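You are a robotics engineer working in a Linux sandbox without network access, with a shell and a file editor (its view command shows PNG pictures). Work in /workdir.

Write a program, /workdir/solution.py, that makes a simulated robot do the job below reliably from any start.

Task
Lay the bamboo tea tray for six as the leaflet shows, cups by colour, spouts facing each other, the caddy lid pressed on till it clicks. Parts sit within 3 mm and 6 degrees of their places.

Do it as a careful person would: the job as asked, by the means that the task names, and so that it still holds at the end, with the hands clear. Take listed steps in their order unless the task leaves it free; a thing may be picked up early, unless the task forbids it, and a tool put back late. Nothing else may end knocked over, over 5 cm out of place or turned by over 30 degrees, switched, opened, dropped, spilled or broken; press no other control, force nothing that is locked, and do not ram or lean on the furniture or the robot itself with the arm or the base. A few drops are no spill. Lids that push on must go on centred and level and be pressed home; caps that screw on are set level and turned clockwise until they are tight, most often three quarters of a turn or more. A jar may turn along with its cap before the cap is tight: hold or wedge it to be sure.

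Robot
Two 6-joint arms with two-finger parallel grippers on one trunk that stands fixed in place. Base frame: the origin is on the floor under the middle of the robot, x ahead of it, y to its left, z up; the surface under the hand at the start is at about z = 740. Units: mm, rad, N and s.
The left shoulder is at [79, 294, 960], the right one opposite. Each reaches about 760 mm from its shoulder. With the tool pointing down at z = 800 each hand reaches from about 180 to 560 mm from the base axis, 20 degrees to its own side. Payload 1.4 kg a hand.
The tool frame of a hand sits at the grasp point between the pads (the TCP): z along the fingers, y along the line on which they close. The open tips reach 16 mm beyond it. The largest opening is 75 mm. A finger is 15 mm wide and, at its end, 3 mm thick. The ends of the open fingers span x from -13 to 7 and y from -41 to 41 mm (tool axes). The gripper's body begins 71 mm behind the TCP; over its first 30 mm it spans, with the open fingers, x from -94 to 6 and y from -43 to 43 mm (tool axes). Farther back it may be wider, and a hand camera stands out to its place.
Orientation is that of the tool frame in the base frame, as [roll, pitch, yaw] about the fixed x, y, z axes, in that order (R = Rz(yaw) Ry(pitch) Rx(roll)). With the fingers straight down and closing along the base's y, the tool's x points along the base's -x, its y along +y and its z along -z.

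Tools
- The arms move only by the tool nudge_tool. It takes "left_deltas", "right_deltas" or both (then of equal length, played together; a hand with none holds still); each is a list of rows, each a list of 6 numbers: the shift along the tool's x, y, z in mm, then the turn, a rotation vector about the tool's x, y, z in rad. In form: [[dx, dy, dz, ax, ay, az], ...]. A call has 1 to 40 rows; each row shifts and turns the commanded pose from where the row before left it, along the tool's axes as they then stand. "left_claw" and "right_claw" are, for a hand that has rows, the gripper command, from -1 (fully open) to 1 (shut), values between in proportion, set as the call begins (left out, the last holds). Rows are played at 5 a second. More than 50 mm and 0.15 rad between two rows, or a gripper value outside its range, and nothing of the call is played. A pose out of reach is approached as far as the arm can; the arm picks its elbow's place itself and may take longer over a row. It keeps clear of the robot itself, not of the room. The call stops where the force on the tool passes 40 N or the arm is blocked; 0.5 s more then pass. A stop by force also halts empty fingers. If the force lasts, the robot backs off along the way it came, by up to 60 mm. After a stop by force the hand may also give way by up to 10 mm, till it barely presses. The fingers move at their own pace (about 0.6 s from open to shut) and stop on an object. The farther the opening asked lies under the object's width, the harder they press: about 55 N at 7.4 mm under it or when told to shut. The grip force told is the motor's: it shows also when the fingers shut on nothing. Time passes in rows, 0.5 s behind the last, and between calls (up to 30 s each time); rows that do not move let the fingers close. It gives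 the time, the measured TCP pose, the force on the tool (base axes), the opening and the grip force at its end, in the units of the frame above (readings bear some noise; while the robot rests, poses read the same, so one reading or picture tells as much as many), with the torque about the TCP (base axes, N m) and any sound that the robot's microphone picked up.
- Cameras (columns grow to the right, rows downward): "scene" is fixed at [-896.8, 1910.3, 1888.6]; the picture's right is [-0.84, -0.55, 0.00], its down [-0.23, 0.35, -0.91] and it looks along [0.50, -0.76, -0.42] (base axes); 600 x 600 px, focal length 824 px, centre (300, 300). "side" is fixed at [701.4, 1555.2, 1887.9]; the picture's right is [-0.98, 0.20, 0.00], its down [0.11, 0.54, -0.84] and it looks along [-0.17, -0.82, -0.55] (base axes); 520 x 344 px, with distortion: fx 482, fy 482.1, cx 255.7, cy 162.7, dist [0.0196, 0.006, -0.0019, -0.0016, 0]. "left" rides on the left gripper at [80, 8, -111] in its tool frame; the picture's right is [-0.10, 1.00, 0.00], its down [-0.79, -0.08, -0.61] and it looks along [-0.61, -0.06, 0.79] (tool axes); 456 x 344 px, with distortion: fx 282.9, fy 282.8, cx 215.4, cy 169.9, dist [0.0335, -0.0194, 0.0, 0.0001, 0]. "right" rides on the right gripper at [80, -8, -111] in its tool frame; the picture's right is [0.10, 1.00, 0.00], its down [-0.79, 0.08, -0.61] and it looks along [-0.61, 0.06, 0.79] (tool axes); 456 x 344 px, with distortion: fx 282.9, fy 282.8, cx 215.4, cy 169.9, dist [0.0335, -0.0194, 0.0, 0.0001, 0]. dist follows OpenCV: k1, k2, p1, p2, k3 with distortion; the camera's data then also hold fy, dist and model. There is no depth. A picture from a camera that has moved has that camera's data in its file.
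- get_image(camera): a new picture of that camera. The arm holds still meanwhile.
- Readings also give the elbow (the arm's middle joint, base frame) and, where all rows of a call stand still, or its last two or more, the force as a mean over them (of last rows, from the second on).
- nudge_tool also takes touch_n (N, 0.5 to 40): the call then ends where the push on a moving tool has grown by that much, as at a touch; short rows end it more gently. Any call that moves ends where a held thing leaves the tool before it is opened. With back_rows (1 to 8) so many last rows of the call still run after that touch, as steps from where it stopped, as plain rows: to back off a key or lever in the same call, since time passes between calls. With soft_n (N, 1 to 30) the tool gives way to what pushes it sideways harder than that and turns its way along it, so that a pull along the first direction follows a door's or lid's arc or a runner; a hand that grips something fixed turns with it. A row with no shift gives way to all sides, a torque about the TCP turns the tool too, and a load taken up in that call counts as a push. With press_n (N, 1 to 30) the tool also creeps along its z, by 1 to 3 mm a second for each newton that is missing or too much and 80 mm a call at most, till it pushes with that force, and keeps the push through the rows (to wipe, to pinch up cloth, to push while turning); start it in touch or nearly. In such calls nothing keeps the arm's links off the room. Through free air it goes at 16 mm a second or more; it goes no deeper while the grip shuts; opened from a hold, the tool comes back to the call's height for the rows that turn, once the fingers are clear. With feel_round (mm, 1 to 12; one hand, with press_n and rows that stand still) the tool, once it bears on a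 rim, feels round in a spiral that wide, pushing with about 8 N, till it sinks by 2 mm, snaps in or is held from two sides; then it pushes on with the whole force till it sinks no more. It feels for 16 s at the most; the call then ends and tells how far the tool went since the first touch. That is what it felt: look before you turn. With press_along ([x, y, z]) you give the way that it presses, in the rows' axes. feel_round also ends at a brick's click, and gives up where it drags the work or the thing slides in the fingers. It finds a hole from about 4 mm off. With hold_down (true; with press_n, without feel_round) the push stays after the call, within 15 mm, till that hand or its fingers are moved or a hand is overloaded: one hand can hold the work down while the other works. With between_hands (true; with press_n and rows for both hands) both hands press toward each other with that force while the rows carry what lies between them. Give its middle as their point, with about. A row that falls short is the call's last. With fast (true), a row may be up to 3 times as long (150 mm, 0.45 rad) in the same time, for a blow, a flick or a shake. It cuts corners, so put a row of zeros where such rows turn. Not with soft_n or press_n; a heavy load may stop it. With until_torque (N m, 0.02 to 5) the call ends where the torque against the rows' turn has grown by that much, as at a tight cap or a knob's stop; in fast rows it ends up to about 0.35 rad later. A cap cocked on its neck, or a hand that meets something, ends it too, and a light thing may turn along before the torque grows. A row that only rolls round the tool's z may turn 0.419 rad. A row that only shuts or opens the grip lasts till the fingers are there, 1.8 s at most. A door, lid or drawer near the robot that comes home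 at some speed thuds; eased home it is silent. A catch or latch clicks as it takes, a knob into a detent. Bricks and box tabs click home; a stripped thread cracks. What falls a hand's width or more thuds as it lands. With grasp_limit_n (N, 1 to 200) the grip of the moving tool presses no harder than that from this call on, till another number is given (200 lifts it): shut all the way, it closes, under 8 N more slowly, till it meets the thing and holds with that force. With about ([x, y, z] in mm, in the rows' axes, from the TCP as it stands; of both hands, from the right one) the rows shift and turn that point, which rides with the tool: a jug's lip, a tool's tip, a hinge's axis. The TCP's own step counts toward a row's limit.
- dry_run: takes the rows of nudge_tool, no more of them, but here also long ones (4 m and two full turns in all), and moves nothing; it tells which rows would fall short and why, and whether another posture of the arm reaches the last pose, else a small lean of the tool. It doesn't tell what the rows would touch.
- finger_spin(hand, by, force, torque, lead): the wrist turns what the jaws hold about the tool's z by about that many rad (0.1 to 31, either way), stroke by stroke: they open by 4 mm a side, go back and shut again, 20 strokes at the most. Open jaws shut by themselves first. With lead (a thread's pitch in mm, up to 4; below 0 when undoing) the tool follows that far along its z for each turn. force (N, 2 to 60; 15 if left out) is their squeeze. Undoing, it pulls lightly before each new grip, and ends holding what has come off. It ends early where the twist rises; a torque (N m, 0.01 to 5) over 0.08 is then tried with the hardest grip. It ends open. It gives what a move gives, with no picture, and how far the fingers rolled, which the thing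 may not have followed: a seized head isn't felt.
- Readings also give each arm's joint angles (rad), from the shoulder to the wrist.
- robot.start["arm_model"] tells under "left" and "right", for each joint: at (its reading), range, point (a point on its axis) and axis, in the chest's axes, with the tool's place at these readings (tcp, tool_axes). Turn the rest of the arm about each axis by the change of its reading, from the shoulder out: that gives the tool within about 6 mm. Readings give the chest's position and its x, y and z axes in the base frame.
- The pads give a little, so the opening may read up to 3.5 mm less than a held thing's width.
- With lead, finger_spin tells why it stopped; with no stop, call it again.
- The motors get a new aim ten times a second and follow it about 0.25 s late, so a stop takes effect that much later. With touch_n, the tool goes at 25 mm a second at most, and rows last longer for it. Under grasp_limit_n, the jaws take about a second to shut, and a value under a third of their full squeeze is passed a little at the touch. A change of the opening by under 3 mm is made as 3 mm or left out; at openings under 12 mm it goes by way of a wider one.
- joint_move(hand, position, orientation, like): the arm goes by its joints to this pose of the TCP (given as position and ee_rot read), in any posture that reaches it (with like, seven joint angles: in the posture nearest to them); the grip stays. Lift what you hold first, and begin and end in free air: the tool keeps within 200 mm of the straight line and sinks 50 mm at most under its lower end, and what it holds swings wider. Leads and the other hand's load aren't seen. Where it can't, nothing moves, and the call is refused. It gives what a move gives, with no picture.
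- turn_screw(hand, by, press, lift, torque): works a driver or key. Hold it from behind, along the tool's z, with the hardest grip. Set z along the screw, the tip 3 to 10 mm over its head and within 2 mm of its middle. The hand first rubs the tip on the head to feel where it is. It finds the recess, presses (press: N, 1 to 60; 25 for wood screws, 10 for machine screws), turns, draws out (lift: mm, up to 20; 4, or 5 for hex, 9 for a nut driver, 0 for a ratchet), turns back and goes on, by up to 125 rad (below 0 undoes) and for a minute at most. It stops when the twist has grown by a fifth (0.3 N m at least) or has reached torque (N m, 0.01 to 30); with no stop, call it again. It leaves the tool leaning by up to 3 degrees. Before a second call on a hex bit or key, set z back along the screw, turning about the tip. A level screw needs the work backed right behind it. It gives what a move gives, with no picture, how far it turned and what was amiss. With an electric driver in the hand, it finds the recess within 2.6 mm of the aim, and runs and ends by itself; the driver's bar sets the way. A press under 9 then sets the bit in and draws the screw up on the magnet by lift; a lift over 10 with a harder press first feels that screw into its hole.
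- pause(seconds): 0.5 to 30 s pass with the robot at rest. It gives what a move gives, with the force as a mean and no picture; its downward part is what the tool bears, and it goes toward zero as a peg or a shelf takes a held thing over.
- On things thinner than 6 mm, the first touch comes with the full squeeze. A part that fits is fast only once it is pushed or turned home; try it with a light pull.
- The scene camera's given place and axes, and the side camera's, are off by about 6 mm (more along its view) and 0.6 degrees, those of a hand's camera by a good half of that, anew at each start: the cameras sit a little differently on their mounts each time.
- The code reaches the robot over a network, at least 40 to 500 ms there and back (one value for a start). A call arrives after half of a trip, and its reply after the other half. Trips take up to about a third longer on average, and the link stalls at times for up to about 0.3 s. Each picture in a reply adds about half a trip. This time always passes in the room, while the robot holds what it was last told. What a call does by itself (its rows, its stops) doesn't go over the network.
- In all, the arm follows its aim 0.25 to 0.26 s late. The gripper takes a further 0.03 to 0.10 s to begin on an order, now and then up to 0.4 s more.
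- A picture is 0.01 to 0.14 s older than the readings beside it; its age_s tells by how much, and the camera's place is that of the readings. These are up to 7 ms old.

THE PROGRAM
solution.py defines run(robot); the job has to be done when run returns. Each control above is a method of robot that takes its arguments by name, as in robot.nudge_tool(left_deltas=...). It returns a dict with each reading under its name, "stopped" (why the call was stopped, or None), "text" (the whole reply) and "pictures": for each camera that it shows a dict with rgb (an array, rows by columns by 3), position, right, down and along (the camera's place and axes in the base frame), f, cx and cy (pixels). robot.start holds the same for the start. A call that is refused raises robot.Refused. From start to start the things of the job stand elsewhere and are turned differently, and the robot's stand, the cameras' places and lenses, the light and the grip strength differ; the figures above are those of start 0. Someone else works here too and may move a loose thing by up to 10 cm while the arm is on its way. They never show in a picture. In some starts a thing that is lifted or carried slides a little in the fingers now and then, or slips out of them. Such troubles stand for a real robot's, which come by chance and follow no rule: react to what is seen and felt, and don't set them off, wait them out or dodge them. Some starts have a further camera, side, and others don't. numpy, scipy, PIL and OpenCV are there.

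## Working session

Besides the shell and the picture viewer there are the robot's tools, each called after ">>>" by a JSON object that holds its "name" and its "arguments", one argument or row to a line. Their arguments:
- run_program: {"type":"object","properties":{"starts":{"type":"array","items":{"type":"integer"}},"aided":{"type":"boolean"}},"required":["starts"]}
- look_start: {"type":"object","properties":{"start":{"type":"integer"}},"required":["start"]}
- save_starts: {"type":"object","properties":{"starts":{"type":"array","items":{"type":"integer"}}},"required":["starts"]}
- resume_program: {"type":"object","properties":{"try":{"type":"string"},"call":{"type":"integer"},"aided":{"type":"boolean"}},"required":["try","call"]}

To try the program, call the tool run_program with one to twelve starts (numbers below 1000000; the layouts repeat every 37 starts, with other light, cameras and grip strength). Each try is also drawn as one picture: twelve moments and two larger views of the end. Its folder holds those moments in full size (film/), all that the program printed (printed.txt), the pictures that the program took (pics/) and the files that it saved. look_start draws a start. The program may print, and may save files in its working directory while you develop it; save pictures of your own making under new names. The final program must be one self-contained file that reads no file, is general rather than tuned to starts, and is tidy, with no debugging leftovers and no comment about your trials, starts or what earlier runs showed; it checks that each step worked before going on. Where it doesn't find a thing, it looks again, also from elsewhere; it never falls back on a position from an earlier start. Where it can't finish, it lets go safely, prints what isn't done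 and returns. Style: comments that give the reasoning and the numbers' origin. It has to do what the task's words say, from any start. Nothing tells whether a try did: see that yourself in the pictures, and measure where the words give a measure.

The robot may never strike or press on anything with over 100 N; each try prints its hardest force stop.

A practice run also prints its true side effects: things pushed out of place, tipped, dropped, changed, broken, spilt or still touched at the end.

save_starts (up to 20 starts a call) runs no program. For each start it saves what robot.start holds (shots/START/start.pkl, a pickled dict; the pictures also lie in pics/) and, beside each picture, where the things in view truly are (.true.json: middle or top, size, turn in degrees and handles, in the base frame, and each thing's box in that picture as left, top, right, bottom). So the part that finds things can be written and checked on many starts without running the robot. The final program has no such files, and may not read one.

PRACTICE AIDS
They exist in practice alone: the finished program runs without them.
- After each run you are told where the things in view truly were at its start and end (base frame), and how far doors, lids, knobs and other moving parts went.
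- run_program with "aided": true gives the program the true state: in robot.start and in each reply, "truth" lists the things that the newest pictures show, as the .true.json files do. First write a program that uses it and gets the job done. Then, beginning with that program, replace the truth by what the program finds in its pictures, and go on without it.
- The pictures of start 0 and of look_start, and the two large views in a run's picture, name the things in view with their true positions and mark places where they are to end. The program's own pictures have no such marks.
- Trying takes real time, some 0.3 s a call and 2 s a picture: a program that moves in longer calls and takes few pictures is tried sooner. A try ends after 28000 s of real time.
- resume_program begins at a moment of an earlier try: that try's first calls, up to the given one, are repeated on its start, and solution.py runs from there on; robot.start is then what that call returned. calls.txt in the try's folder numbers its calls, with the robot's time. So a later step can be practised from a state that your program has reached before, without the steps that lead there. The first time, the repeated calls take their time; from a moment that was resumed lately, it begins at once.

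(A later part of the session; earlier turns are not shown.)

```bash
cd /workdir && cat src/90_job.py src/35_parts.py src/65_planning.py
```

```text
# ---------------------------------------------------------------------------
# The job, in the leaflet's order.
# ---------------------------------------------------------------------------

LID_TRAVEL = 1.5  # the caddy's lid rests this much higher until it has clicked
TRIES = 14  # moves for the sake of one seat before it is passed over
SETBACKS = 40  # troubles in all before the job is given up


def leaflet_seats(tray):
    """The seats in the order of the steps. Heights, depths and plays follow from the parts' shapes."""
    seat, sunk = functools.partial(Seat, tray), Tray.DECK - Tray.FLOOR
    recesses = [(x, y, Tray.FLOOR) for x, y, _ in Tray.RECESSES]
    teapot = seat("teapot", recesses[0], sunk, 2.2)
    infuser = seat("infuser", 19.5 * UP, 42.4, 2.0, teapot)
    teapot_lid = seat("teapot lid", 38 * UP, 6.3, 2.1, infuser)
    pitcher = seat("pitcher", recesses[1], sunk, 1.9, yaw=math.pi)  # its spout faces the teapot's
    strainer = seat("strainer", 49 * UP, 9, 2.0, pitcher)
    caddy = seat("caddy", recesses[2], sunk, 1.45)
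    caddy_lid = seat("caddy lid", (54 + LID_TRAVEL) * UP, 9.8 - LID_TRAVEL, 1.0, caddy)
    brush = seat("brush", (*Tray.HOLDER, Tray.FLOOR), 21.1, 0.85)
    stands = [seat("stand", recess, sunk, 1.75) for recess in recesses[3:]]
    colours = "green", "white", "blue", "blue", "green", "white"  # the middle row, then the near one, from the left
    cups = [seat(colour + " cup", 11.2 * UP, 4.8, 2.3, stand) for colour, stand in zip(colours, stands)]
    return [teapot, infuser, teapot_lid, pitcher, strainer, caddy, caddy_lid, brush, *stands, *cups]


class Job(Handler):
    def __init__(self, robot):
        super().__init__(robot)
        self.seats, self.clicked, self.setbacks = [], False, 0

    def loose_parts(self):
        """The parts that are not in a seat yet; the brush's stand is no part of the set and stays where it is."""
        seated = [seat.part for seat in self.seats]
        return [thing for thing in self.room.things[2:] if thing not in seated and thing.name != "brush stand"]

    def pick_costs(self, part):
        """For each arm, the costs of taking the part; one that is held stays in that grasp."""
        if part.hand:
            costs = np.full((len(TILTS), len(HEADINGS)), np.inf)
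            costs[:, np.cos(HEADINGS - heading_of(grip_on(part))).argmax()] = 0
            return {part.hand: costs}
        return {arm: grasp_costs(self.room, arm, part, part.pose()) for arm in self.arms}

    def put_costs(self, seat):
        """For each arm, the costs of holding a part in the seat; stretched beyond 500 mm it steers less finely."""
        part, place = Thing(seat.name, KINDS[seat.name].shape), seat.pose()
        return {arm: grasp_costs(self.room, arm, part, place, seat.depth)
                + (max(0, flat_distance(place, pose(arm.base)) - 500) / 60 / seat.play) ** 2 for arm in self.arms}

    def choose(self, seat):
        """A part for this seat, such that the other seats of its kind can be served too; None if there is none."""
        parts = [part for part in self.loose_parts() if part.name == seat.name]
        parts = [part for part in parts if part.tray] or parts
        if len(parts) < 2:
            return next(iter(parts), None)
        others = [other for other in self.seats if other.name == seat.name and not other.part and other is not seat]
        seats, costs = [seat] + others[:len(parts) - 1], {}
        puts = {one: self.put_costs(one) for one in seats}
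        for part in parts:
            picks = self.pick_costs(part) if lean_of(part.pose()) < FALLEN else {}
            for one in seats:
                move = cheapest(best_move(arm, part, cost, puts[one][arm], one.pose()) for arm, cost in picks.items())
                costs[part, one] = min(move.cost, 2 * AWKWARD) * (1.01 if one is seat else 1)  # the awkward ones last
        orders = itertools.permutations(parts, len(seats))
        return min(orders, key=lambda order: sum(map(costs.get, zip(order, seats))))[0]

    def plan(self, part, seat=None, wanted=None):
        """The next move for bringing a part to a seat, or only out of the way, as that of a `wanted` grasp.

        Its cost is infinite if there is none."""
        room = self.room
        if not part.hand and lean_of(part.pose()) > FALLEN:
            return righting_move(room, self.arms, part, part.pose())
        picks, puts, move = self.pick_costs(part), self.put_costs(seat) if seat else {}, Move(np.inf)
        if seat and not part.doubted:
            direct = {part.hand: held_costs(room, part, seat.pose(), seat.depth)} if part.hand else puts
            move = cheapest(best_move(arm, part, cost, direct[arm], seat.pose()) for arm, cost in picks.items())
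        if move.cost > AWKWARD:
            spots = [spot for spot in free_spots(room, part, on_deck=bool(seat))
                     if wanted is None or flat_distance(spot, wanted @ pose(HAND_MIDDLE)) > 170]
            for lean in leans_for(part.shape) if part.hand and move.cost == np.inf else [0.0]:
                move = cheapest([move, laying_move(room, self.arms, part, spots, lean) if abs(lean) == ON_SIDE
                                 else by_way_of_spot(room, part, spots, picks, puts, lean)])
                if move.cost < np.inf:
                    break
        return Move(np.inf) if seat and not part.hand and move.cost > DEAD_END else move

    def make_way(self, part, seat):
        """A loose part that keeps the hand from this one, and the move that takes it away.

        It is found by planning as if all other loose parts were gone."""
        room, things = self.room, self.room.things
        others = [other for other in self.loose_parts() if other is not part]
        room.things = [thing for thing in things if thing not in others]
        wanted = self.plan(part, seat)
        room.things = things
        for other in others if wanted.cost < np.inf else []:
            columns = other.shape.columns(other.pose())
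            if room.clearance(wanted.arm, wanted.grasp, opening_for(KINDS[part.name]), columns, low=True) <= 1:
                if (move := self.plan(other, wanted=wanted.grasp)).cost < np.inf:
                    return other, move
        return part, Move(np.inf)

    def serve(self, seat):
        """Make one move for this seat's sake; False if there is none to make."""
        loose = self.loose_parts()
        blockers = [part for part in loose if not part.hand and seat.blocked_by(part)]
        part = next((part for part in loose if part.hand), None)
        if not part:
            part = blockers[0] if blockers else self.choose(seat)
            if not part:
                return seat.name in self.missing() and self.search(seat.name)
            # Whatever lies on it comes off first.
            part = max((other for other in loose if overlap(other, part)),
                       key=lambda other: apply(other.pose(), other.shape.middle)[2])
        goal = seat if part.name == seat.name and set(blockers) <= {part} else None
        move = self.plan(part, goal)
        if move.cost == np.inf and not part.hand:
            part, move = self.make_way(part, goal)
        if move.cost == np.inf:
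            return False
        if not part.hand:
            self.pick(part, move)
        if move.spot is not None:
            self.set_down(part, move)
        elif move.heading is not None:
            self.insert(part, move, seat)
        return True

    def take_stock(self):
        """Clear up all doubts, and note which seats are filled."""
        self.clear_doubts()
        for seat in self.seats:
            supported = seat.base() or not seat.under
            if seat.part and not (supported and seat.part in self.room.things and seat.takes(seat.part, 1.25)):
                seat.part = None
                self.clicked &= seat.name != "caddy lid"
            for part in self.loose_parts() if supported and not seat.part else []:
                if seat.takes(part):
                    seat.part, there = part, part.pose()
                    self.room.settle(part, shifted(there, (seat.pose() - there)[2, 3] * UP), SEEN)

    def undone(self):
        return [seat for seat in self.seats if not seat.part or (seat.name == "caddy lid" and not self.clicked)]

    def work(self):
        """Fill the seats in their order, looking and planning anew after anything that goes wrong."""
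        for seat in self.seats:
            seat.tries = 0
        while self.setbacks < SETBACKS:
            try:
                self.take_stock()
                seats = [seat for seat in self.undone() if seat.tries < TRIES and (seat.base() or not seat.under)]
                if not seats:
                    return
                seat = seats[0]
                seat.tries += 1
                if seat.part and not any(arm.holds for arm in self.arms):
                    self.close_caddy(seat)
                elif not self.serve(seat):
                    seat.tries = TRIES
            except (Trouble, np.linalg.LinAlgError) as trouble:  # a degenerate fit is a failed step like any other
                self.setbacks += 1
                print(f"Trying again, as {trouble}.")

    def close_caddy(self, seat):
        seat.tries += 3
        self.clicked = self.press(seat)
        if self.clicked:
            self.room.settle(seat.part, shifted(seat.part.pose(), -LID_TRAVEL * UP), SEEN)

    def empty_hands(self):
        """Set down what a hand still holds: on a free spot, or failing that on whatever is under it."""
        for arm in self.arms:
            for _ in range(3):
                with contextlib.suppress(Trouble):
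                    if arm.holds and (move := self.plan(arm.holds)).cost < np.inf:
                        self.set_down(arm.holds, move)
            if arm.holds:
                with contextlib.suppress(Trouble), self.then_rising(arm):
                    arm.holds.doubted = True
                    self.lower(arm, arm.foot(), TABLE - OVERSHOOT, 8)
                    self.let_go(arm)

    def inspect(self):
        """Look the tray over, quarter by quarter."""
        for x, y in ((-80, 70), (-60, -60), (60, -60), (80, 70)):
            self.views_of(apply(self.room.tray.pose(), [x, y, 45]), CLOSE)
        self.take_stock()

    def do(self):
        if not any(self.survey() for _ in range(3)):
            print("Not done: the tray was not found.")
            return
        self.seats = leaflet_seats(self.room.tray)
        for _ in range(3):
            self.work()
            self.empty_hands()
            with contextlib.suppress(Trouble):
                self.inspect()
            if not self.undone():
                break
        for arm in self.arms:
            with contextlib.suppress(Trouble):
                self.drive(arm, arm.park)
        undone = ["the click of the " * bool(seat.part) + seat.name for seat in self.undone()]
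        print("Not done: " + ", ".join(undone) + "." if undone else "The tray is laid.")


def run(robot):
    Job(robot).do()
# ---------------------------------------------------------------------------
# The tea set. Its sizes were fitted to its edges in close pictures from all sides.
# ---------------------------------------------------------------------------

TEAPOT = Turned([(0, 0), (20.2, 0), (20.4, 5), (24.6, 9.2), (28.8, 17.1), (29.4, 28), (29.8, 40.9), (28.6, 52.8),
                 (25, 61.9), (20.7, 61.3), (21, 54), (25, 35), (20, 10), (0, 8)], marks=[9],
                tubes=[[(-28.1, 49.7, 3.5), (-44.6, 52.4, 3.5), (-51.1, 49.5, 3.5), (-54, 42.9, 3.4),
                        (-53.8, 32.1, 3.3), (-49.7, 26, 3.4), (-44.1, 24, 3.4), (-29.1, 21.5, 3.4)],
                       [(30, 28.8, 6), (42.9, 38.1, 5), (49.8, 55.3, 3.5)]])
INFUSER = Turned([(0, 0), (18.7, 0), (19.5, 42), (24.4, 42.6), (24.5, 44.3), (18.5, 44.3), (18, 1), (0, 1)],
                 marks=[4, 5])
TEAPOT_LID = Turned([(0, 0), (15.8, 0), (15.9, 7.4), (24.9, 7.4), (24.9, 9.8), (17.1, 14), (4.5, 17.1), (4.5, 20.1),
                     (7.4, 22.1), (7.3, 28.1), (5, 30.7), (0, 31.1)])
PITCHER = Turned([(0, 0), (17.5, 0), (17.5, 6.1), (24.7, 9.8), (26.8, 16.3), (26.8, 38), (27.1, 58), (24, 58),
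                  (24, 18), (0, 10)], marks=[7],
                 tubes=[[(-25, 48.8, 2.7), (-38.8, 49.9, 2.8), (-45.4, 46.6, 2.8), (-46.1, 35.9, 3.1),
                         (-44.6, 27.2, 3.1), (-38.2, 23.1, 2.7), (-26, 22.2, 2.7)],
                        [(25.9, 40.1, 3.9), (38.8, 55.4, 3.2)]])
STRAINER = Turned([(0, 0), (15.9, 0), (20.8, 4), (22.7, 9), (28.1, 9), (28.4, 18.3), (27.4, 18.3), (27.4, 10.1),
                   (21.5, 10.1), (19.5, 4.1), (15, 1.1), (0, 1)], marks=[5])
CADDY = Turned([(0, 0), (21, 0), (21.8, 33.5), (21.7, 45.7), (21.7, 54), (19.2, 54), (19.1, 63.8), (18.4, 63.8),
                (18.4, 2), (0, 2)], marks=[2, 3, 7])
CADDY_LID = Turned([(0, 0), (22.7, 0), (23, 13.1), (20.9, 14.5), (0, 14.5)])
BRUSH = Turned([(0, 0), (7.7, 0), (7.7, 42.7), (8.1, 43), (8.1, 49.4), (7.6, 49.7), (10.6, 70.8), (7.7, 80.6),
                (3.4, 84.4), (0, 85.9)], marks=[3, 4])
BRUSH_STAND = Turned([(0, 0), (23.8, 0), (23.8, 4.3), (13.7, 4.3), (13.8, 21.2), (9.7, 21.2), (9.7, 5), (0, 5)])
HOLDER = Turned([(0, 0), (12.45, 0), (12.45, 15.3), (8.55, 15.3), (8.55, 0.5), (0, 0.5)], marks=[3])
STAND = Turned([(0, 0), (17, 0), (17, 7), (28, 7.2), (28, 15.15), (27.3, 16), (15.6, 16), (13.9, 14.6), (13.9, 11.2),
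                (0, 11.2)], marks=[4, 7, 8])
CUP = Turned([(0, 0), (11.6, 0), (12.4, 7.4), (17.8, 11.2), (22.5, 14), (23.5, 32.1), (25, 35.6), (23.4, 36.9),
              (22.3, 36), (21, 16), (14, 11), (0, 10)])

# Colours against the table's, as logarithms: red over green, blue over green, brightness.
# Means and spreads over pictures in different light.
COLOURS = {
    "table": ((0.0, 0.0, -0.05), (0.025, 0.04, 0.3)),
    "bamboo": ((0.08, -0.15, -0.1), (0.035, 0.07, 0.3)),
    "walnut": ((0.08, 0.06, -0.75), (0.05, 0.065, 0.25)),
    "clay": ((0.26, 0.04, -0.6), (0.07, 0.06, 0.45)),
    "grey": ((-0.14, 0.18, -0.2), (0.03, 0.05, 0.45)),
    "green": ((-0.43, -0.02, -0.5), (0.12, 0.08, 0.35)),
    "blue": ((-0.32, 0.55, -0.66), (0.14, 0.15, 0.35)),
    "red": ((0.72, 0.0, -0.9), (0.17, 0.1, 0.4)),
    "gold": ((0.08, -0.53, -0.35), (0.07, 0.13, 0.35)),
}

# discs: level cuts (height, radius) through the part that show its colour from any side.
# tips, width: how high above its foot the fingertips go, and how wide it is in the grip.
Kind = namedtuple("Kind", "shape colour count discs tips width")
KINDS = {
    "teapot": Kind(TEAPOT, "clay", 1, [(12, 26), (58, 25)], 28, 59.5),
    "infuser": Kind(INFUSER, "grey", 1, [(44, 24)], 38, 49),
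    "teapot lid": Kind(TEAPOT_LID, "clay", 1, [(11, 25)], 19.5, 14.5),
    "pitcher": Kind(PITCHER, "grey", 1, [(12, 25), (57, 25)], 38, 54),
    "strainer": Kind(STRAINER, "grey", 1, [(15, 28)], 9.5, 56.5),
    "caddy": Kind(CADDY, "red", 1, [(2, 21), (63, 19)], 36, 43.5),
    "caddy lid": Kind(CADDY_LID, "gold", 1, [(8, 22)], 3.5, 45.5),
< truncated lines 271-275 >
..., 2, [(14, 21), (35, 24)], 24, 50),
    "blue cup": Kind(CUP, "blue", 2, [(14, 21), (35, 24)], 24, 50),
}


# ---------------------------------------------------------------------------
# Planning: which arm holds a part how, so that it can both take it and set it down.
# ---------------------------------------------------------------------------

# The jaws stay level, so the tilt at which a standing part is taken is the one at which it is set down.
# The farthest parts leave few steep tilts between the arm's reach and the camera's meeting the table.
TILTS = np.array([-0.3, -0.15, 0, 0.1, 0.2, 0.3, 0.4, 0.5, 0.6, 0.68, 0.75, 0.8, *np.arange(0.84, 1.12, 0.03), 1.2])
HEADINGS = np.arange(48) * 2 * math.pi / 48  # counted from the part's own x
PLAY = 7.0  # room between each open finger and the part
HOVER = 45.0  # least height above a grasp from which the part is looked at
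APPROACH = 15.0  # height above a seat's mouth at which a part is set straight
SAFE_LEVEL = TABLE + 125  # for the TCP: the tips are above the brush, and so above anything moved unseen
AWKWARD = 4.0  # above this cost, setting the part down on the way is considered
DEAD_END = 100.0  # the cost of a spot from which no way leads on
FALLEN = 0.3  # a part that leans more is taken across its axis and stood up
ON_SIDE, LAYING = 1.55, 15.0  # the lean at which a part is laid on its side, and the cost of having to do that

# `grasp` is the tool's pose for taking the part and `heading` its heading for setting it down:
# in its seat, or else on `spot`, where it may be let go leaning ahead by `lean`.
Move = namedtuple("Move", "cost arm grasp heading spot lean", defaults=(None, None, None, None, 0.0))


def cheapest(moves):
    return min(moves, key=lambda move: move.cost, default=Move(np.inf))


def opening_for(kind):
    return min(OPENING, kind.width + 2 * PLAY)


def hover_for(kind):
    return max(HOVER, kind.shape.height - kind.tips + 15)


def grasp_pose(kind, there, heading, tilt):
    """The tool's pose for holding a part that stands `there`, with its axis through the middle of the pads.

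    The steepest tilts serve the farthest parts; a wide one is then held nearer the tips, to spare the arm's reach."""
    ahead = np.interp(tilt, [-0.3, 0, 0.35, 0.8, 0.9], [-4, 1, 7, 7, 7 + kind.width / 10])
    height = 16.6 * math.cos(tilt) + 5 * abs(math.sin(tilt)) - 5  # over the pads' middle, 5 above the fingertips
    middle = apply(there, UP * (kind.tips + 5)) + UP * height
    return tool_pose(middle - [ahead * math.cos(heading), ahead * math.sin(heading), 0], heading, tilt)


def grip_on(part):
    """The tool's pose in the frame of the part that it holds."""
    return inverse(part.pose(np.eye(4)))


def holding(part, there, heading, lean=0.0):
    """The tool's pose that has the held part standing `there`, or tipped ahead by `lean` and resting on that level."""
    grip = grip_on(part)
    tool = upright(there[:3, 3], heading - heading_of(grip)) @ grip
    if lean:
        tool = about(apply(there, part.shape.middle), lean * tool[:3, 1]) @ tool
        tool = shifted(tool, (there[2, 3] - part.shape.lowest(part.pose(tool))) * UP)
    return tool


def obstacles(room, part, there, with_tubes=True):
    """What the hand has to keep clear of when it holds the part in this pose."""
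    columns = room.columns(but=[part])
    # What the part sits in lies right under the fingertips by design.
    columns = columns[np.hypot(*(columns[:, :2] - there[:2, 3]).T) > 8]
    own = part.shape.columns(there)
    return np.vstack([columns, own[own[:, 3] < 7]]) if with_tubes and part.shape.tubes else columns


def sight_past_platform(eye, point):
    """By how much the line of sight to a point passes before the platform's edge."""
    return point[0] + (eye[0] - point[0]) * max(PLATFORM[2] - point[2], 0) / (eye[2] - point[2]) - PLATFORM[0]


def tool_cost(room, arm, tool, kind, columns, depth=0.0):
    """How awkward it is to hold a part from this pose, `depth` down in a seat; infinite if it can't be done."""
    q = arm.joints(inverse(arm.footing()) @ tool)
    spare = min((q - JOINT_LOW).min(), (JOINT_HIGH - q).min())
    if spare < 0.02 or not arm.reaches(shifted(tool, max(hover_for(kind), depth + APPROACH) * UP)):
        return np.inf
    widths = [opening_for(kind)] + [arm.width] * bool(arm.holds)
    gap = min(room.clearance(arm, tool, width, columns, low=True) for width in widths)
    hidden = max(0, 20 - sight_past_platform(apply(tool, arm.told_mount[:3, 3]) + HOVER * UP, tool[:3, 3]))
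    # A tilted camera sees the table badly; a nearly straight elbow and a turned wrist steer badly.
    posture = 0.25 * q[5] ** 2 + 0.5 * q[4] ** 2 + 10 * max(0, 0.45 - spare) ** 2 + 40 * max(0, 0.85 - q[2]) ** 2
    view = 3 * (tilt_of(tool) - 0.1) ** 2 + (hidden / 20) ** 2
    return posture + view + 12 / gap ** 1.5 + room.misgivings(arm, tool) if gap > 1 else np.inf


def grasp_costs(room, arm, part, there, depth=0.0, with_tubes=True):
    """The cost of holding the part `there`, for each tilt and heading."""
    kind, columns, headings = KINDS[part.name], obstacles(room, part, there, with_tubes), HEADINGS + yaw_of(there)
    costs = np.array([[tool_cost(room, arm, grasp_pose(kind, there, heading, tilt), kind, columns, depth)
                       for heading in headings] for tilt in TILTS])
    # The fingers meet a part that leans toward one of them at different heights.
    return costs + 30 * (there[1, 2] * np.cos(headings) - there[0, 2] * np.sin(headings)) ** 2


def held_costs(room, part, there, depth=0.0, lean=0.0):
    """The same for a part that stays in the fingers as it is now, so that only the heading is free."""
    columns = obstacles(room, part, there, with_tubes=False)
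    costs = [tool_cost(room, part.hand, holding(part, there, heading, lean), KINDS[part.name], columns, depth)
             for heading in HEADINGS + yaw_of(there)]
    return np.tile(costs, (len(TILTS), 1))


def best_move(arm, part, pick_costs, put_costs, there):
    """The cheapest pair of grasps for bringing the part `there`; one with a spout is held alike at both ends."""
    if part.shape.tubes:
        i, j = np.unravel_index((pick_costs + put_costs).argmin(), pick_costs.shape)
        k = j
    else:
        i = (pick_costs.min(1) + put_costs.min(1)).argmin()
        j, k = pick_costs[i].argmin(), put_costs[i].argmin()
    grasp = grasp_pose(KINDS[part.name], part.pose(), HEADINGS[j] + yaw_of(part.pose()), TILTS[i])
    return Move(pick_costs[i, j] + put_costs[i, k], arm, grasp, HEADINGS[k] + yaw_of(there))


def free_spots(room, part, on_deck):
    """Bare places on the table, and if asked on the tray's deck, spread out, the roomiest first."""
    tray, columns = room.tray.pose(), room.columns(but=[part])
    grid = [upright([x, y, TABLE]) for x in range(220, 700, 20) for y in range(-420, 421, 20)]
    # The flat stretches of the deck between the recesses.
    grid += [upright(apply(tray, [x, y, Tray.DECK])) for x in (-46, 46) for y in (-56, 26) if on_deck]
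    rooms = [((np.hypot(*(columns[:, :2] - spot[:2, 3]).T) - columns[:, 3]).min(), spot)
             for spot in grid if room.bears(spot, part.shape.radius + 15)]
    spots = []
    for free, spot in sorted(rooms, key=lambda entry: -entry[0]):
        if free > part.shape.extent + 8 and all(flat_distance(spot, other) > 70 for other in spots):
            spots.append(spot)
    return spots


def by_way_of_spot(room, part, spots, pick_costs, put_costs, lean):
    """The first leg of the cheapest way by a spot where the part is set down and taken anew, by either arm.

    The costs are given for each arm. If no way leads on to the seat, any spot that can be reached is named."""
    ways = []
    for spot in spots:
        costs = {arm: grasp_costs(room, arm, part, spot, with_tubes=False) for arm in {*put_costs, *pick_costs}}
        down = {part.hand: held_costs(room, part, spot, lean=lean)} if part.hand else costs
        for turn in range(0, len(HEADINGS), 2) if part.shape.tubes else [0]:
            there = spot @ upright(ORIGIN, HEADINGS[turn])
            first = cheapest(best_move(arm, part, cost, np.roll(down[arm], -turn, axis=1), there)
                             for arm, cost in pick_costs.items())
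            onward = cheapest(best_move(arm, part, np.roll(costs[arm], -turn, axis=1), cost, there)
                              for arm, cost in put_costs.items())
            ways.append(first._replace(cost=first.cost + min(onward.cost, DEAD_END) + 1, spot=there, lean=lean))
    return cheapest(ways)


def leans_for(shape):
    """The leans at which a part may be let go: those from which it rocks back onto its foot, and then on its side."""
    leans, (radii, heights) = np.arange(0, 1.56, 0.02), shape.profile.T
    middles = (np.outer(np.sin(leans), radii) + np.outer(np.cos(leans), shape.middle[2] - heights)).max(1)
    limit = leans[(np.diff(middles, append=0) < 0).argmax()] - 0.14  # it falls over once its middle stops rising
    return [0.0] + [sign * lean for lean in (limit / 3, 2 * limit / 3, limit, ON_SIDE) for sign in (1, -1)]


def height_of(balls, tool):
    return (apply(tool, balls[:, :3])[:, 2] - balls[:, 3]).min()


@functools.cache
def grips_across(name):
    """The tool's poses in a part's frame for holding it across its axis, from any side and at any tilt.

    Each comes with how far the fingertips reach past the axis, and with the cost of standing the part up from it."""
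    kind, grips = KINDS[name], []
    for lower, tilt in itertools.product((0, 10, 20), np.arange(-31, 32) / 10):
        pads = kind.tips + 5 - lower
        if lower and (pads < 15 or abs(2 * np.interp(pads, *kind.shape.outside.T[::-1]) - kind.width) > 5):
            continue
        reach = np.clip(pads - 6, 5, 11)
        grip = tool_pose(pads * UP, 0, tilt) @ pose([2, 0, reach - 16.6])
        for lean in leans_for(kind.shape):
            # Near the table, the gripper's body bounds the tilt one way and the camera the other.
            tipped = about(ORIGIN, [0, lean, 0])
            if -0.92 < tilt - lean < 1.05 and height_of(HAND_BALLS, tipped @ grip) > kind.shape.lowest(tipped) + 2:
                cost = lower / 15 + 3 * (tilt - lean - 0.1) ** 2 + 4 * abs(lean) + LAYING * (abs(lean) == ON_SIDE)
                grips += [(upright(ORIGIN, heading) @ grip, reach, cost) for heading in HEADINGS]
                break
    return grips


def righting_move(room, arms, part, there, limit=np.inf):
    """A grasp for a part that has fallen over, from which the wrist can stand it up; it has to cost under `limit`.

    Where there is none, one is named for laying it down in a better direction."""
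    kind, columns, floor = KINDS[part.name], obstacles(room, part, there), part.shape.lowest(there)
    best = Move(limit)
    for grip, reach, cost in grips_across(part.name):
        # The hand comes straight down, so the jaws' line may slope only by what their play allows.
        _, slope, down = there[2, :3] @ grip[:3, :3]
        if cost < best.cost and abs(slope) < 0.39 and down < -0.5:
            lift = max(0, floor + 1.5 - height_of(finger_balls(round(opening_for(kind))), there @ grip))
            tool, cost = shifted(there @ grip, lift * UP), cost + 12 * slope ** 2 + lift / 3
            # Lifted off the floor, the fingertips still have to pass the axis; that of an upturned part rises to them.
            for arm in arms if reach - lift > (3 if there[2, 2] > -0.9 else -2) else []:
                best = cheapest([best, Move(cost + tool_cost(room, arm, tool, kind, columns), arm, tool)])
    return best if best.arm else Move(np.inf)


def laying_move(room, arms, part, spots, lean):
    """Where to lay the held part on its side so that it can be stood up from there, if that can be had."""
    best = Move(np.inf)
    moves = [Move(cost, part.hand, None, heading, spot, lean) for spot in spots
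             for heading, cost in zip(HEADINGS[::2], held_costs(room, part, spot, lean=lean)[0, ::2]) if cost < np.inf]
    for move in sorted(moves, key=lambda move: move.cost)[:60]:
        lying = part.pose(holding(part, move.spot, move.heading, lean))
        onward = righting_move(room, arms, part, lying, min(LAYING, best.cost - move.cost))
        best = cheapest([best, move._replace(cost=move.cost + min(onward.cost, DEAD_END))])
    return best


def raised(arm, tool, level):
    """The pose straight above this one at the level, or as near to it as the arm reaches."""
    for rise in np.arange(level - tool[2, 3], 0, -10):
        if arm.reaches(shifted(tool, rise * UP)):
            return shifted(tool, rise * UP)
    return tool


def route(room, arm, goal, width):
    """Joint readings for a way up, across and down to the goal that keeps 20 mm from everything if it can.

    A part is carried no higher than need be, and stays at that level over the goal for a look."""
    start, held, ways = arm.aim(), arm.holds, []
    columns, levels = room.columns(), SAFE_LEVEL + np.array([0, 25, 50])
    if held:
        columns = room.columns(berth=30)
        levels = TABLE + np.array([45, 60, 75, 90, 110, 130, 160]) + start[2, 3] - held.shape.lowest(held.pose(start))
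    for level in [0] * (flat_distance(start, goal) < 30) + list(levels):
        ends = raised(arm, start, level), raised(arm, goal, level)
        first, last = (arm.reading_for(end) for end in ends)
        # An arch of the shoulder lifts the hand and draws it in, away from the wall and the leaflet.
        for arch in (0.0, 0.2, 0.4):
            def at(share):
                lift = arch * math.sin(math.pi * share) * np.array([0, -1, 0, 1, 0, 0])
                return np.clip(first + share * (last - first) + lift, JOINT_LOW - 0.1, JOINT_HIGH + 0.05)

            joints = np.array([at(share) for share in np.linspace(0, 1, 21)])
            tools = [arm.tool_at(q) for q in joints]
            gaps = np.array([room.clearance(arm, tool, width, columns, held=held) for tool in tools])
            length = sum(way_between(a, b) for a, b in zip(tools, tools[1:]))
            # At over 0.07 rad a row the loaded shoulder lags behind the other joints, and the hand runs low.
            rows = max(length / 38, 20 * np.abs(np.diff(joints[:, 1])).max() / 0.07)
            climb = 2 * max(tool[2, 3] for tool in tools) - start[2, 3] - goal[2, 3]
            ways.append(((np.maximum(20 - gaps, 0) ** 2).sum() + 0.05 * length + (0.25 if held else 0.05) * climb,
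                         tools, ends, [at(share) for share in paced(38 * rows, 38)]))
    _, tools, ends, across = min(ways, key=lambda way: way[0])
    columns = room.columns()
    if min(room.clearance(arm, tool, width, columns, held=held) for tool in tools[1:]) < -5:
        raise Trouble("there is no free way")
    up = arm.line(start, ends[0], 30) if ends[0] is not start else []
    down = arm.line(ends[1], goal, 30) if ends[1] is not goal and not held else []
    return up + across + down
```

```bash
cd /workdir && cat runs/040_start24/printed.txt; wc -l runs/040_start*/calls.txt; cat chk.py | head -80
```

```text
Trying again, as the infuser does not go into its seat.
Not done: teapot lid.
   843 runs/040_start24/calls.txt
   699 runs/040_start25/calls.txt
   604 runs/040_start26/calls.txt
   732 runs/040_start27/calls.txt
   690 runs/040_start28/calls.txt
   662 runs/040_start29/calls.txt
   809 runs/040_start30/calls.txt
   754 runs/040_start31/calls.txt
   638 runs/040_start32/calls.txt
   698 runs/040_start33/calls.txt
   696 runs/040_start34/calls.txt
   812 runs/040_start35/calls.txt
  8637 total
import numpy as np,math
def check(n,tray,yaw,stands,cups,pot,potyaw,inf,lid):
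    a=math.radians(yaw);R=np.array([[math.cos(a),-math.sin(a)],[math.sin(a),math.cos(a)]]);T=lambda p:np.array(tray)+R@p
    S=[T([x,y]) for y in(-15,-97) for x in(-92,0,92)];col='gwbbgw'
    es=max(min(np.linalg.norm(np.array(s)-p) for s in stands) for p in S)
    ec=max(min(np.linalg.norm(np.array(q)-p) for k,*q in cups if k==c) for p,c in zip(S,col))
    P=T([-84,82]);b=math.radians(potyaw);axis=np.array(pot)+2.3*np.array([math.cos(b),math.sin(b)])
    print(n,'stands %.1f cups %.1f pot %.1f (%+d deg) infuser %.1f lid %.1f'%(es,ec,np.linalg.norm(axis-P),(potyaw-yaw+180)%360-180,np.linalg.norm(inf-P),np.linalg.norm(lid-P)))
if __name__=='__main__':
  check(24,(481,-51),-88,[(380,37),(466,-53),(463,40),(388,-147),(385,-56),(470,-144)],[('g',464,40),('w',388,-148),('b',470,-144),('b',381,36),('g',385,-55),('w',467,-53)],(560,39),-82,(560,36),(785,182))
  check(25,(475,-5),-90,[(377,87),(377,-5),(461,88),(461,-97),(461,-6),(378,-98)],[('g',461,87),('w',461,-7),('b',461,-97),('b',378,86),('g',378,-6),('w',378,-98)],(558,81),-91,(558,79),(558,78))
  check(26,(414,-2),-90,[(317,89),(318,-95),(400,90),(317,-2),(400,-95),(400,-3)],[('g',400,90),('w',400,-3),('b',400,-95),('b',317,89),('g',318,-2),('w',318,-96)],(497,83),-90,(497,81),(497,80))
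  check(27,(375,-105),-90,[(279,-13),(278,-105),(360,-106),(278,-198),(360,-13),(359,-197)],[('g',278,-106),('w',278,-199),('b',360,-197),('b',278,-13),('g',360,-14),('w',361,-107)],(458,-19),-91,(457,-22),(457,-22))
  check(28,(461,-22),-90,[(446,-23),(364,-23),(363,69),(365,-116),(446,70),(447,-114)],[('g',447,71),('w',446,-24),('b',448,-114),('b',363,69),('g',365,-22),('w',365,-117)],(542,64),-89,(541,62),(540,62))
  check(29,(388,4),-87,[(372,3),(296,-93),(369,95),(291,-1),(377,-90),(286,90)],[('g',369,95),('w',373,2),('b',286,91),('b',378,-90),('g',291,-2),('w',296,-94)],(464,93),-87,(465,91),(465,91))
  check(30,(408,-6),-87,[(306,80),(312,-10),(398,-99),(315,-104),(393,-8),(389,84)],[('g',390,84),('w',394,-7),('b',398,-98),('b',307,80),('g',312,-10),('w',315,-104)],(486,84),-87,(485,80),(486,80))
  check(31,(432,-4),-90,[(335,87),(335,-96),(417,-4),(417,-96),(418,89),(335,-5)],[('g',418,90),('w',336,-97),('b',417,-95),('b',336,87),('g',335,-4),('w',417,-4)],(515,81),-90,(515,78),(515,78))
  check(32,(383,-1),-90,[(286,90),(287,-94),(367,-1),(286,-1),(368,-94),(368,91)],[('g',369,91),('w',287,-95),('b',286,89),('b',368,-93),('g',286,-1),('w',368,-1)],(465,85),-90,(465,83),(464,83))
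  check(33,(437,3),-87,[(418,95),(344,-94),(335,90),(427,-90),(421,3),(340,-1)],[('g',419,95),('w',344,-95),('b',428,-89),('b',334,90),('g',340,-2),('w',421,3)],(514,93),-87,(514,90),(514,90))
  check(34,(431,0),93,[(442,92),(447,0),(529,5),(451,-92),(525,97),(533,-87)],[('g',530,6),('w',525,96),('b',534,-87),('b',441,92),('g',451,-92),('w',447,-1)],(353,-91),92,(352,-88),(351,-87))
  check(35,(462,-39),-91,[(366,54),(365,-130),(450,53),(365,-38),(448,-40),(446,-131)],[('g',451,53),('w',449,-40),('b',446,-131),('b',366,54),('g',366,-38),('w',365,-131)],(547,45),-92,(546,42),(546,41))
```

>>> {"name": "look_start", "arguments": {
  "start": 24
}}

```text
time_s: 0.0
left_position: [266.2, 455.9, 958.9]
left_ee_rot: [3.133, -0.012, -3.136]
left_wrist_force: [-0.2, -0.1, -0.1]
left_wrist_torque: [-0.02, 0.01, 0.02]
left_width: 75.1
left_finger_force: 0.0
left_joint angles: [-0.55, 0.094, 0.0, 1.812, 1.241, 1.585, -0.546]
left_elbow: [98.2, 324.2, 1223.0]
right_position: [288.1, -168.7, 989.6]
right_ee_rot: [3.129, 0.003, -3.14]
right_wrist_force: [-0.4, 0.2, 0.0]
right_wrist_torque: [0.0, 0.0, -0.03]
right_width: 75.1
right_finger_force: 0.1
right_joint angles: [0.443, 0.106, 0.0, 1.676, 1.351, 1.56, 0.442]
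right_elbow: [103.0, -279.0, 1223.0]
chest position: [0.1, 0.1, 959.8]
chest axes: [[1.0, 0.0, 0.0], [0.0, 1.0, 0.0], [0.0, 0.0, 1.0]]
pictures: runs/041_start24/pics/000_scene.png, runs/041_start24/pics/000_right.png, runs/041_start24/pics/000_left.png, runs/041_start24/pics/000_side.png
```

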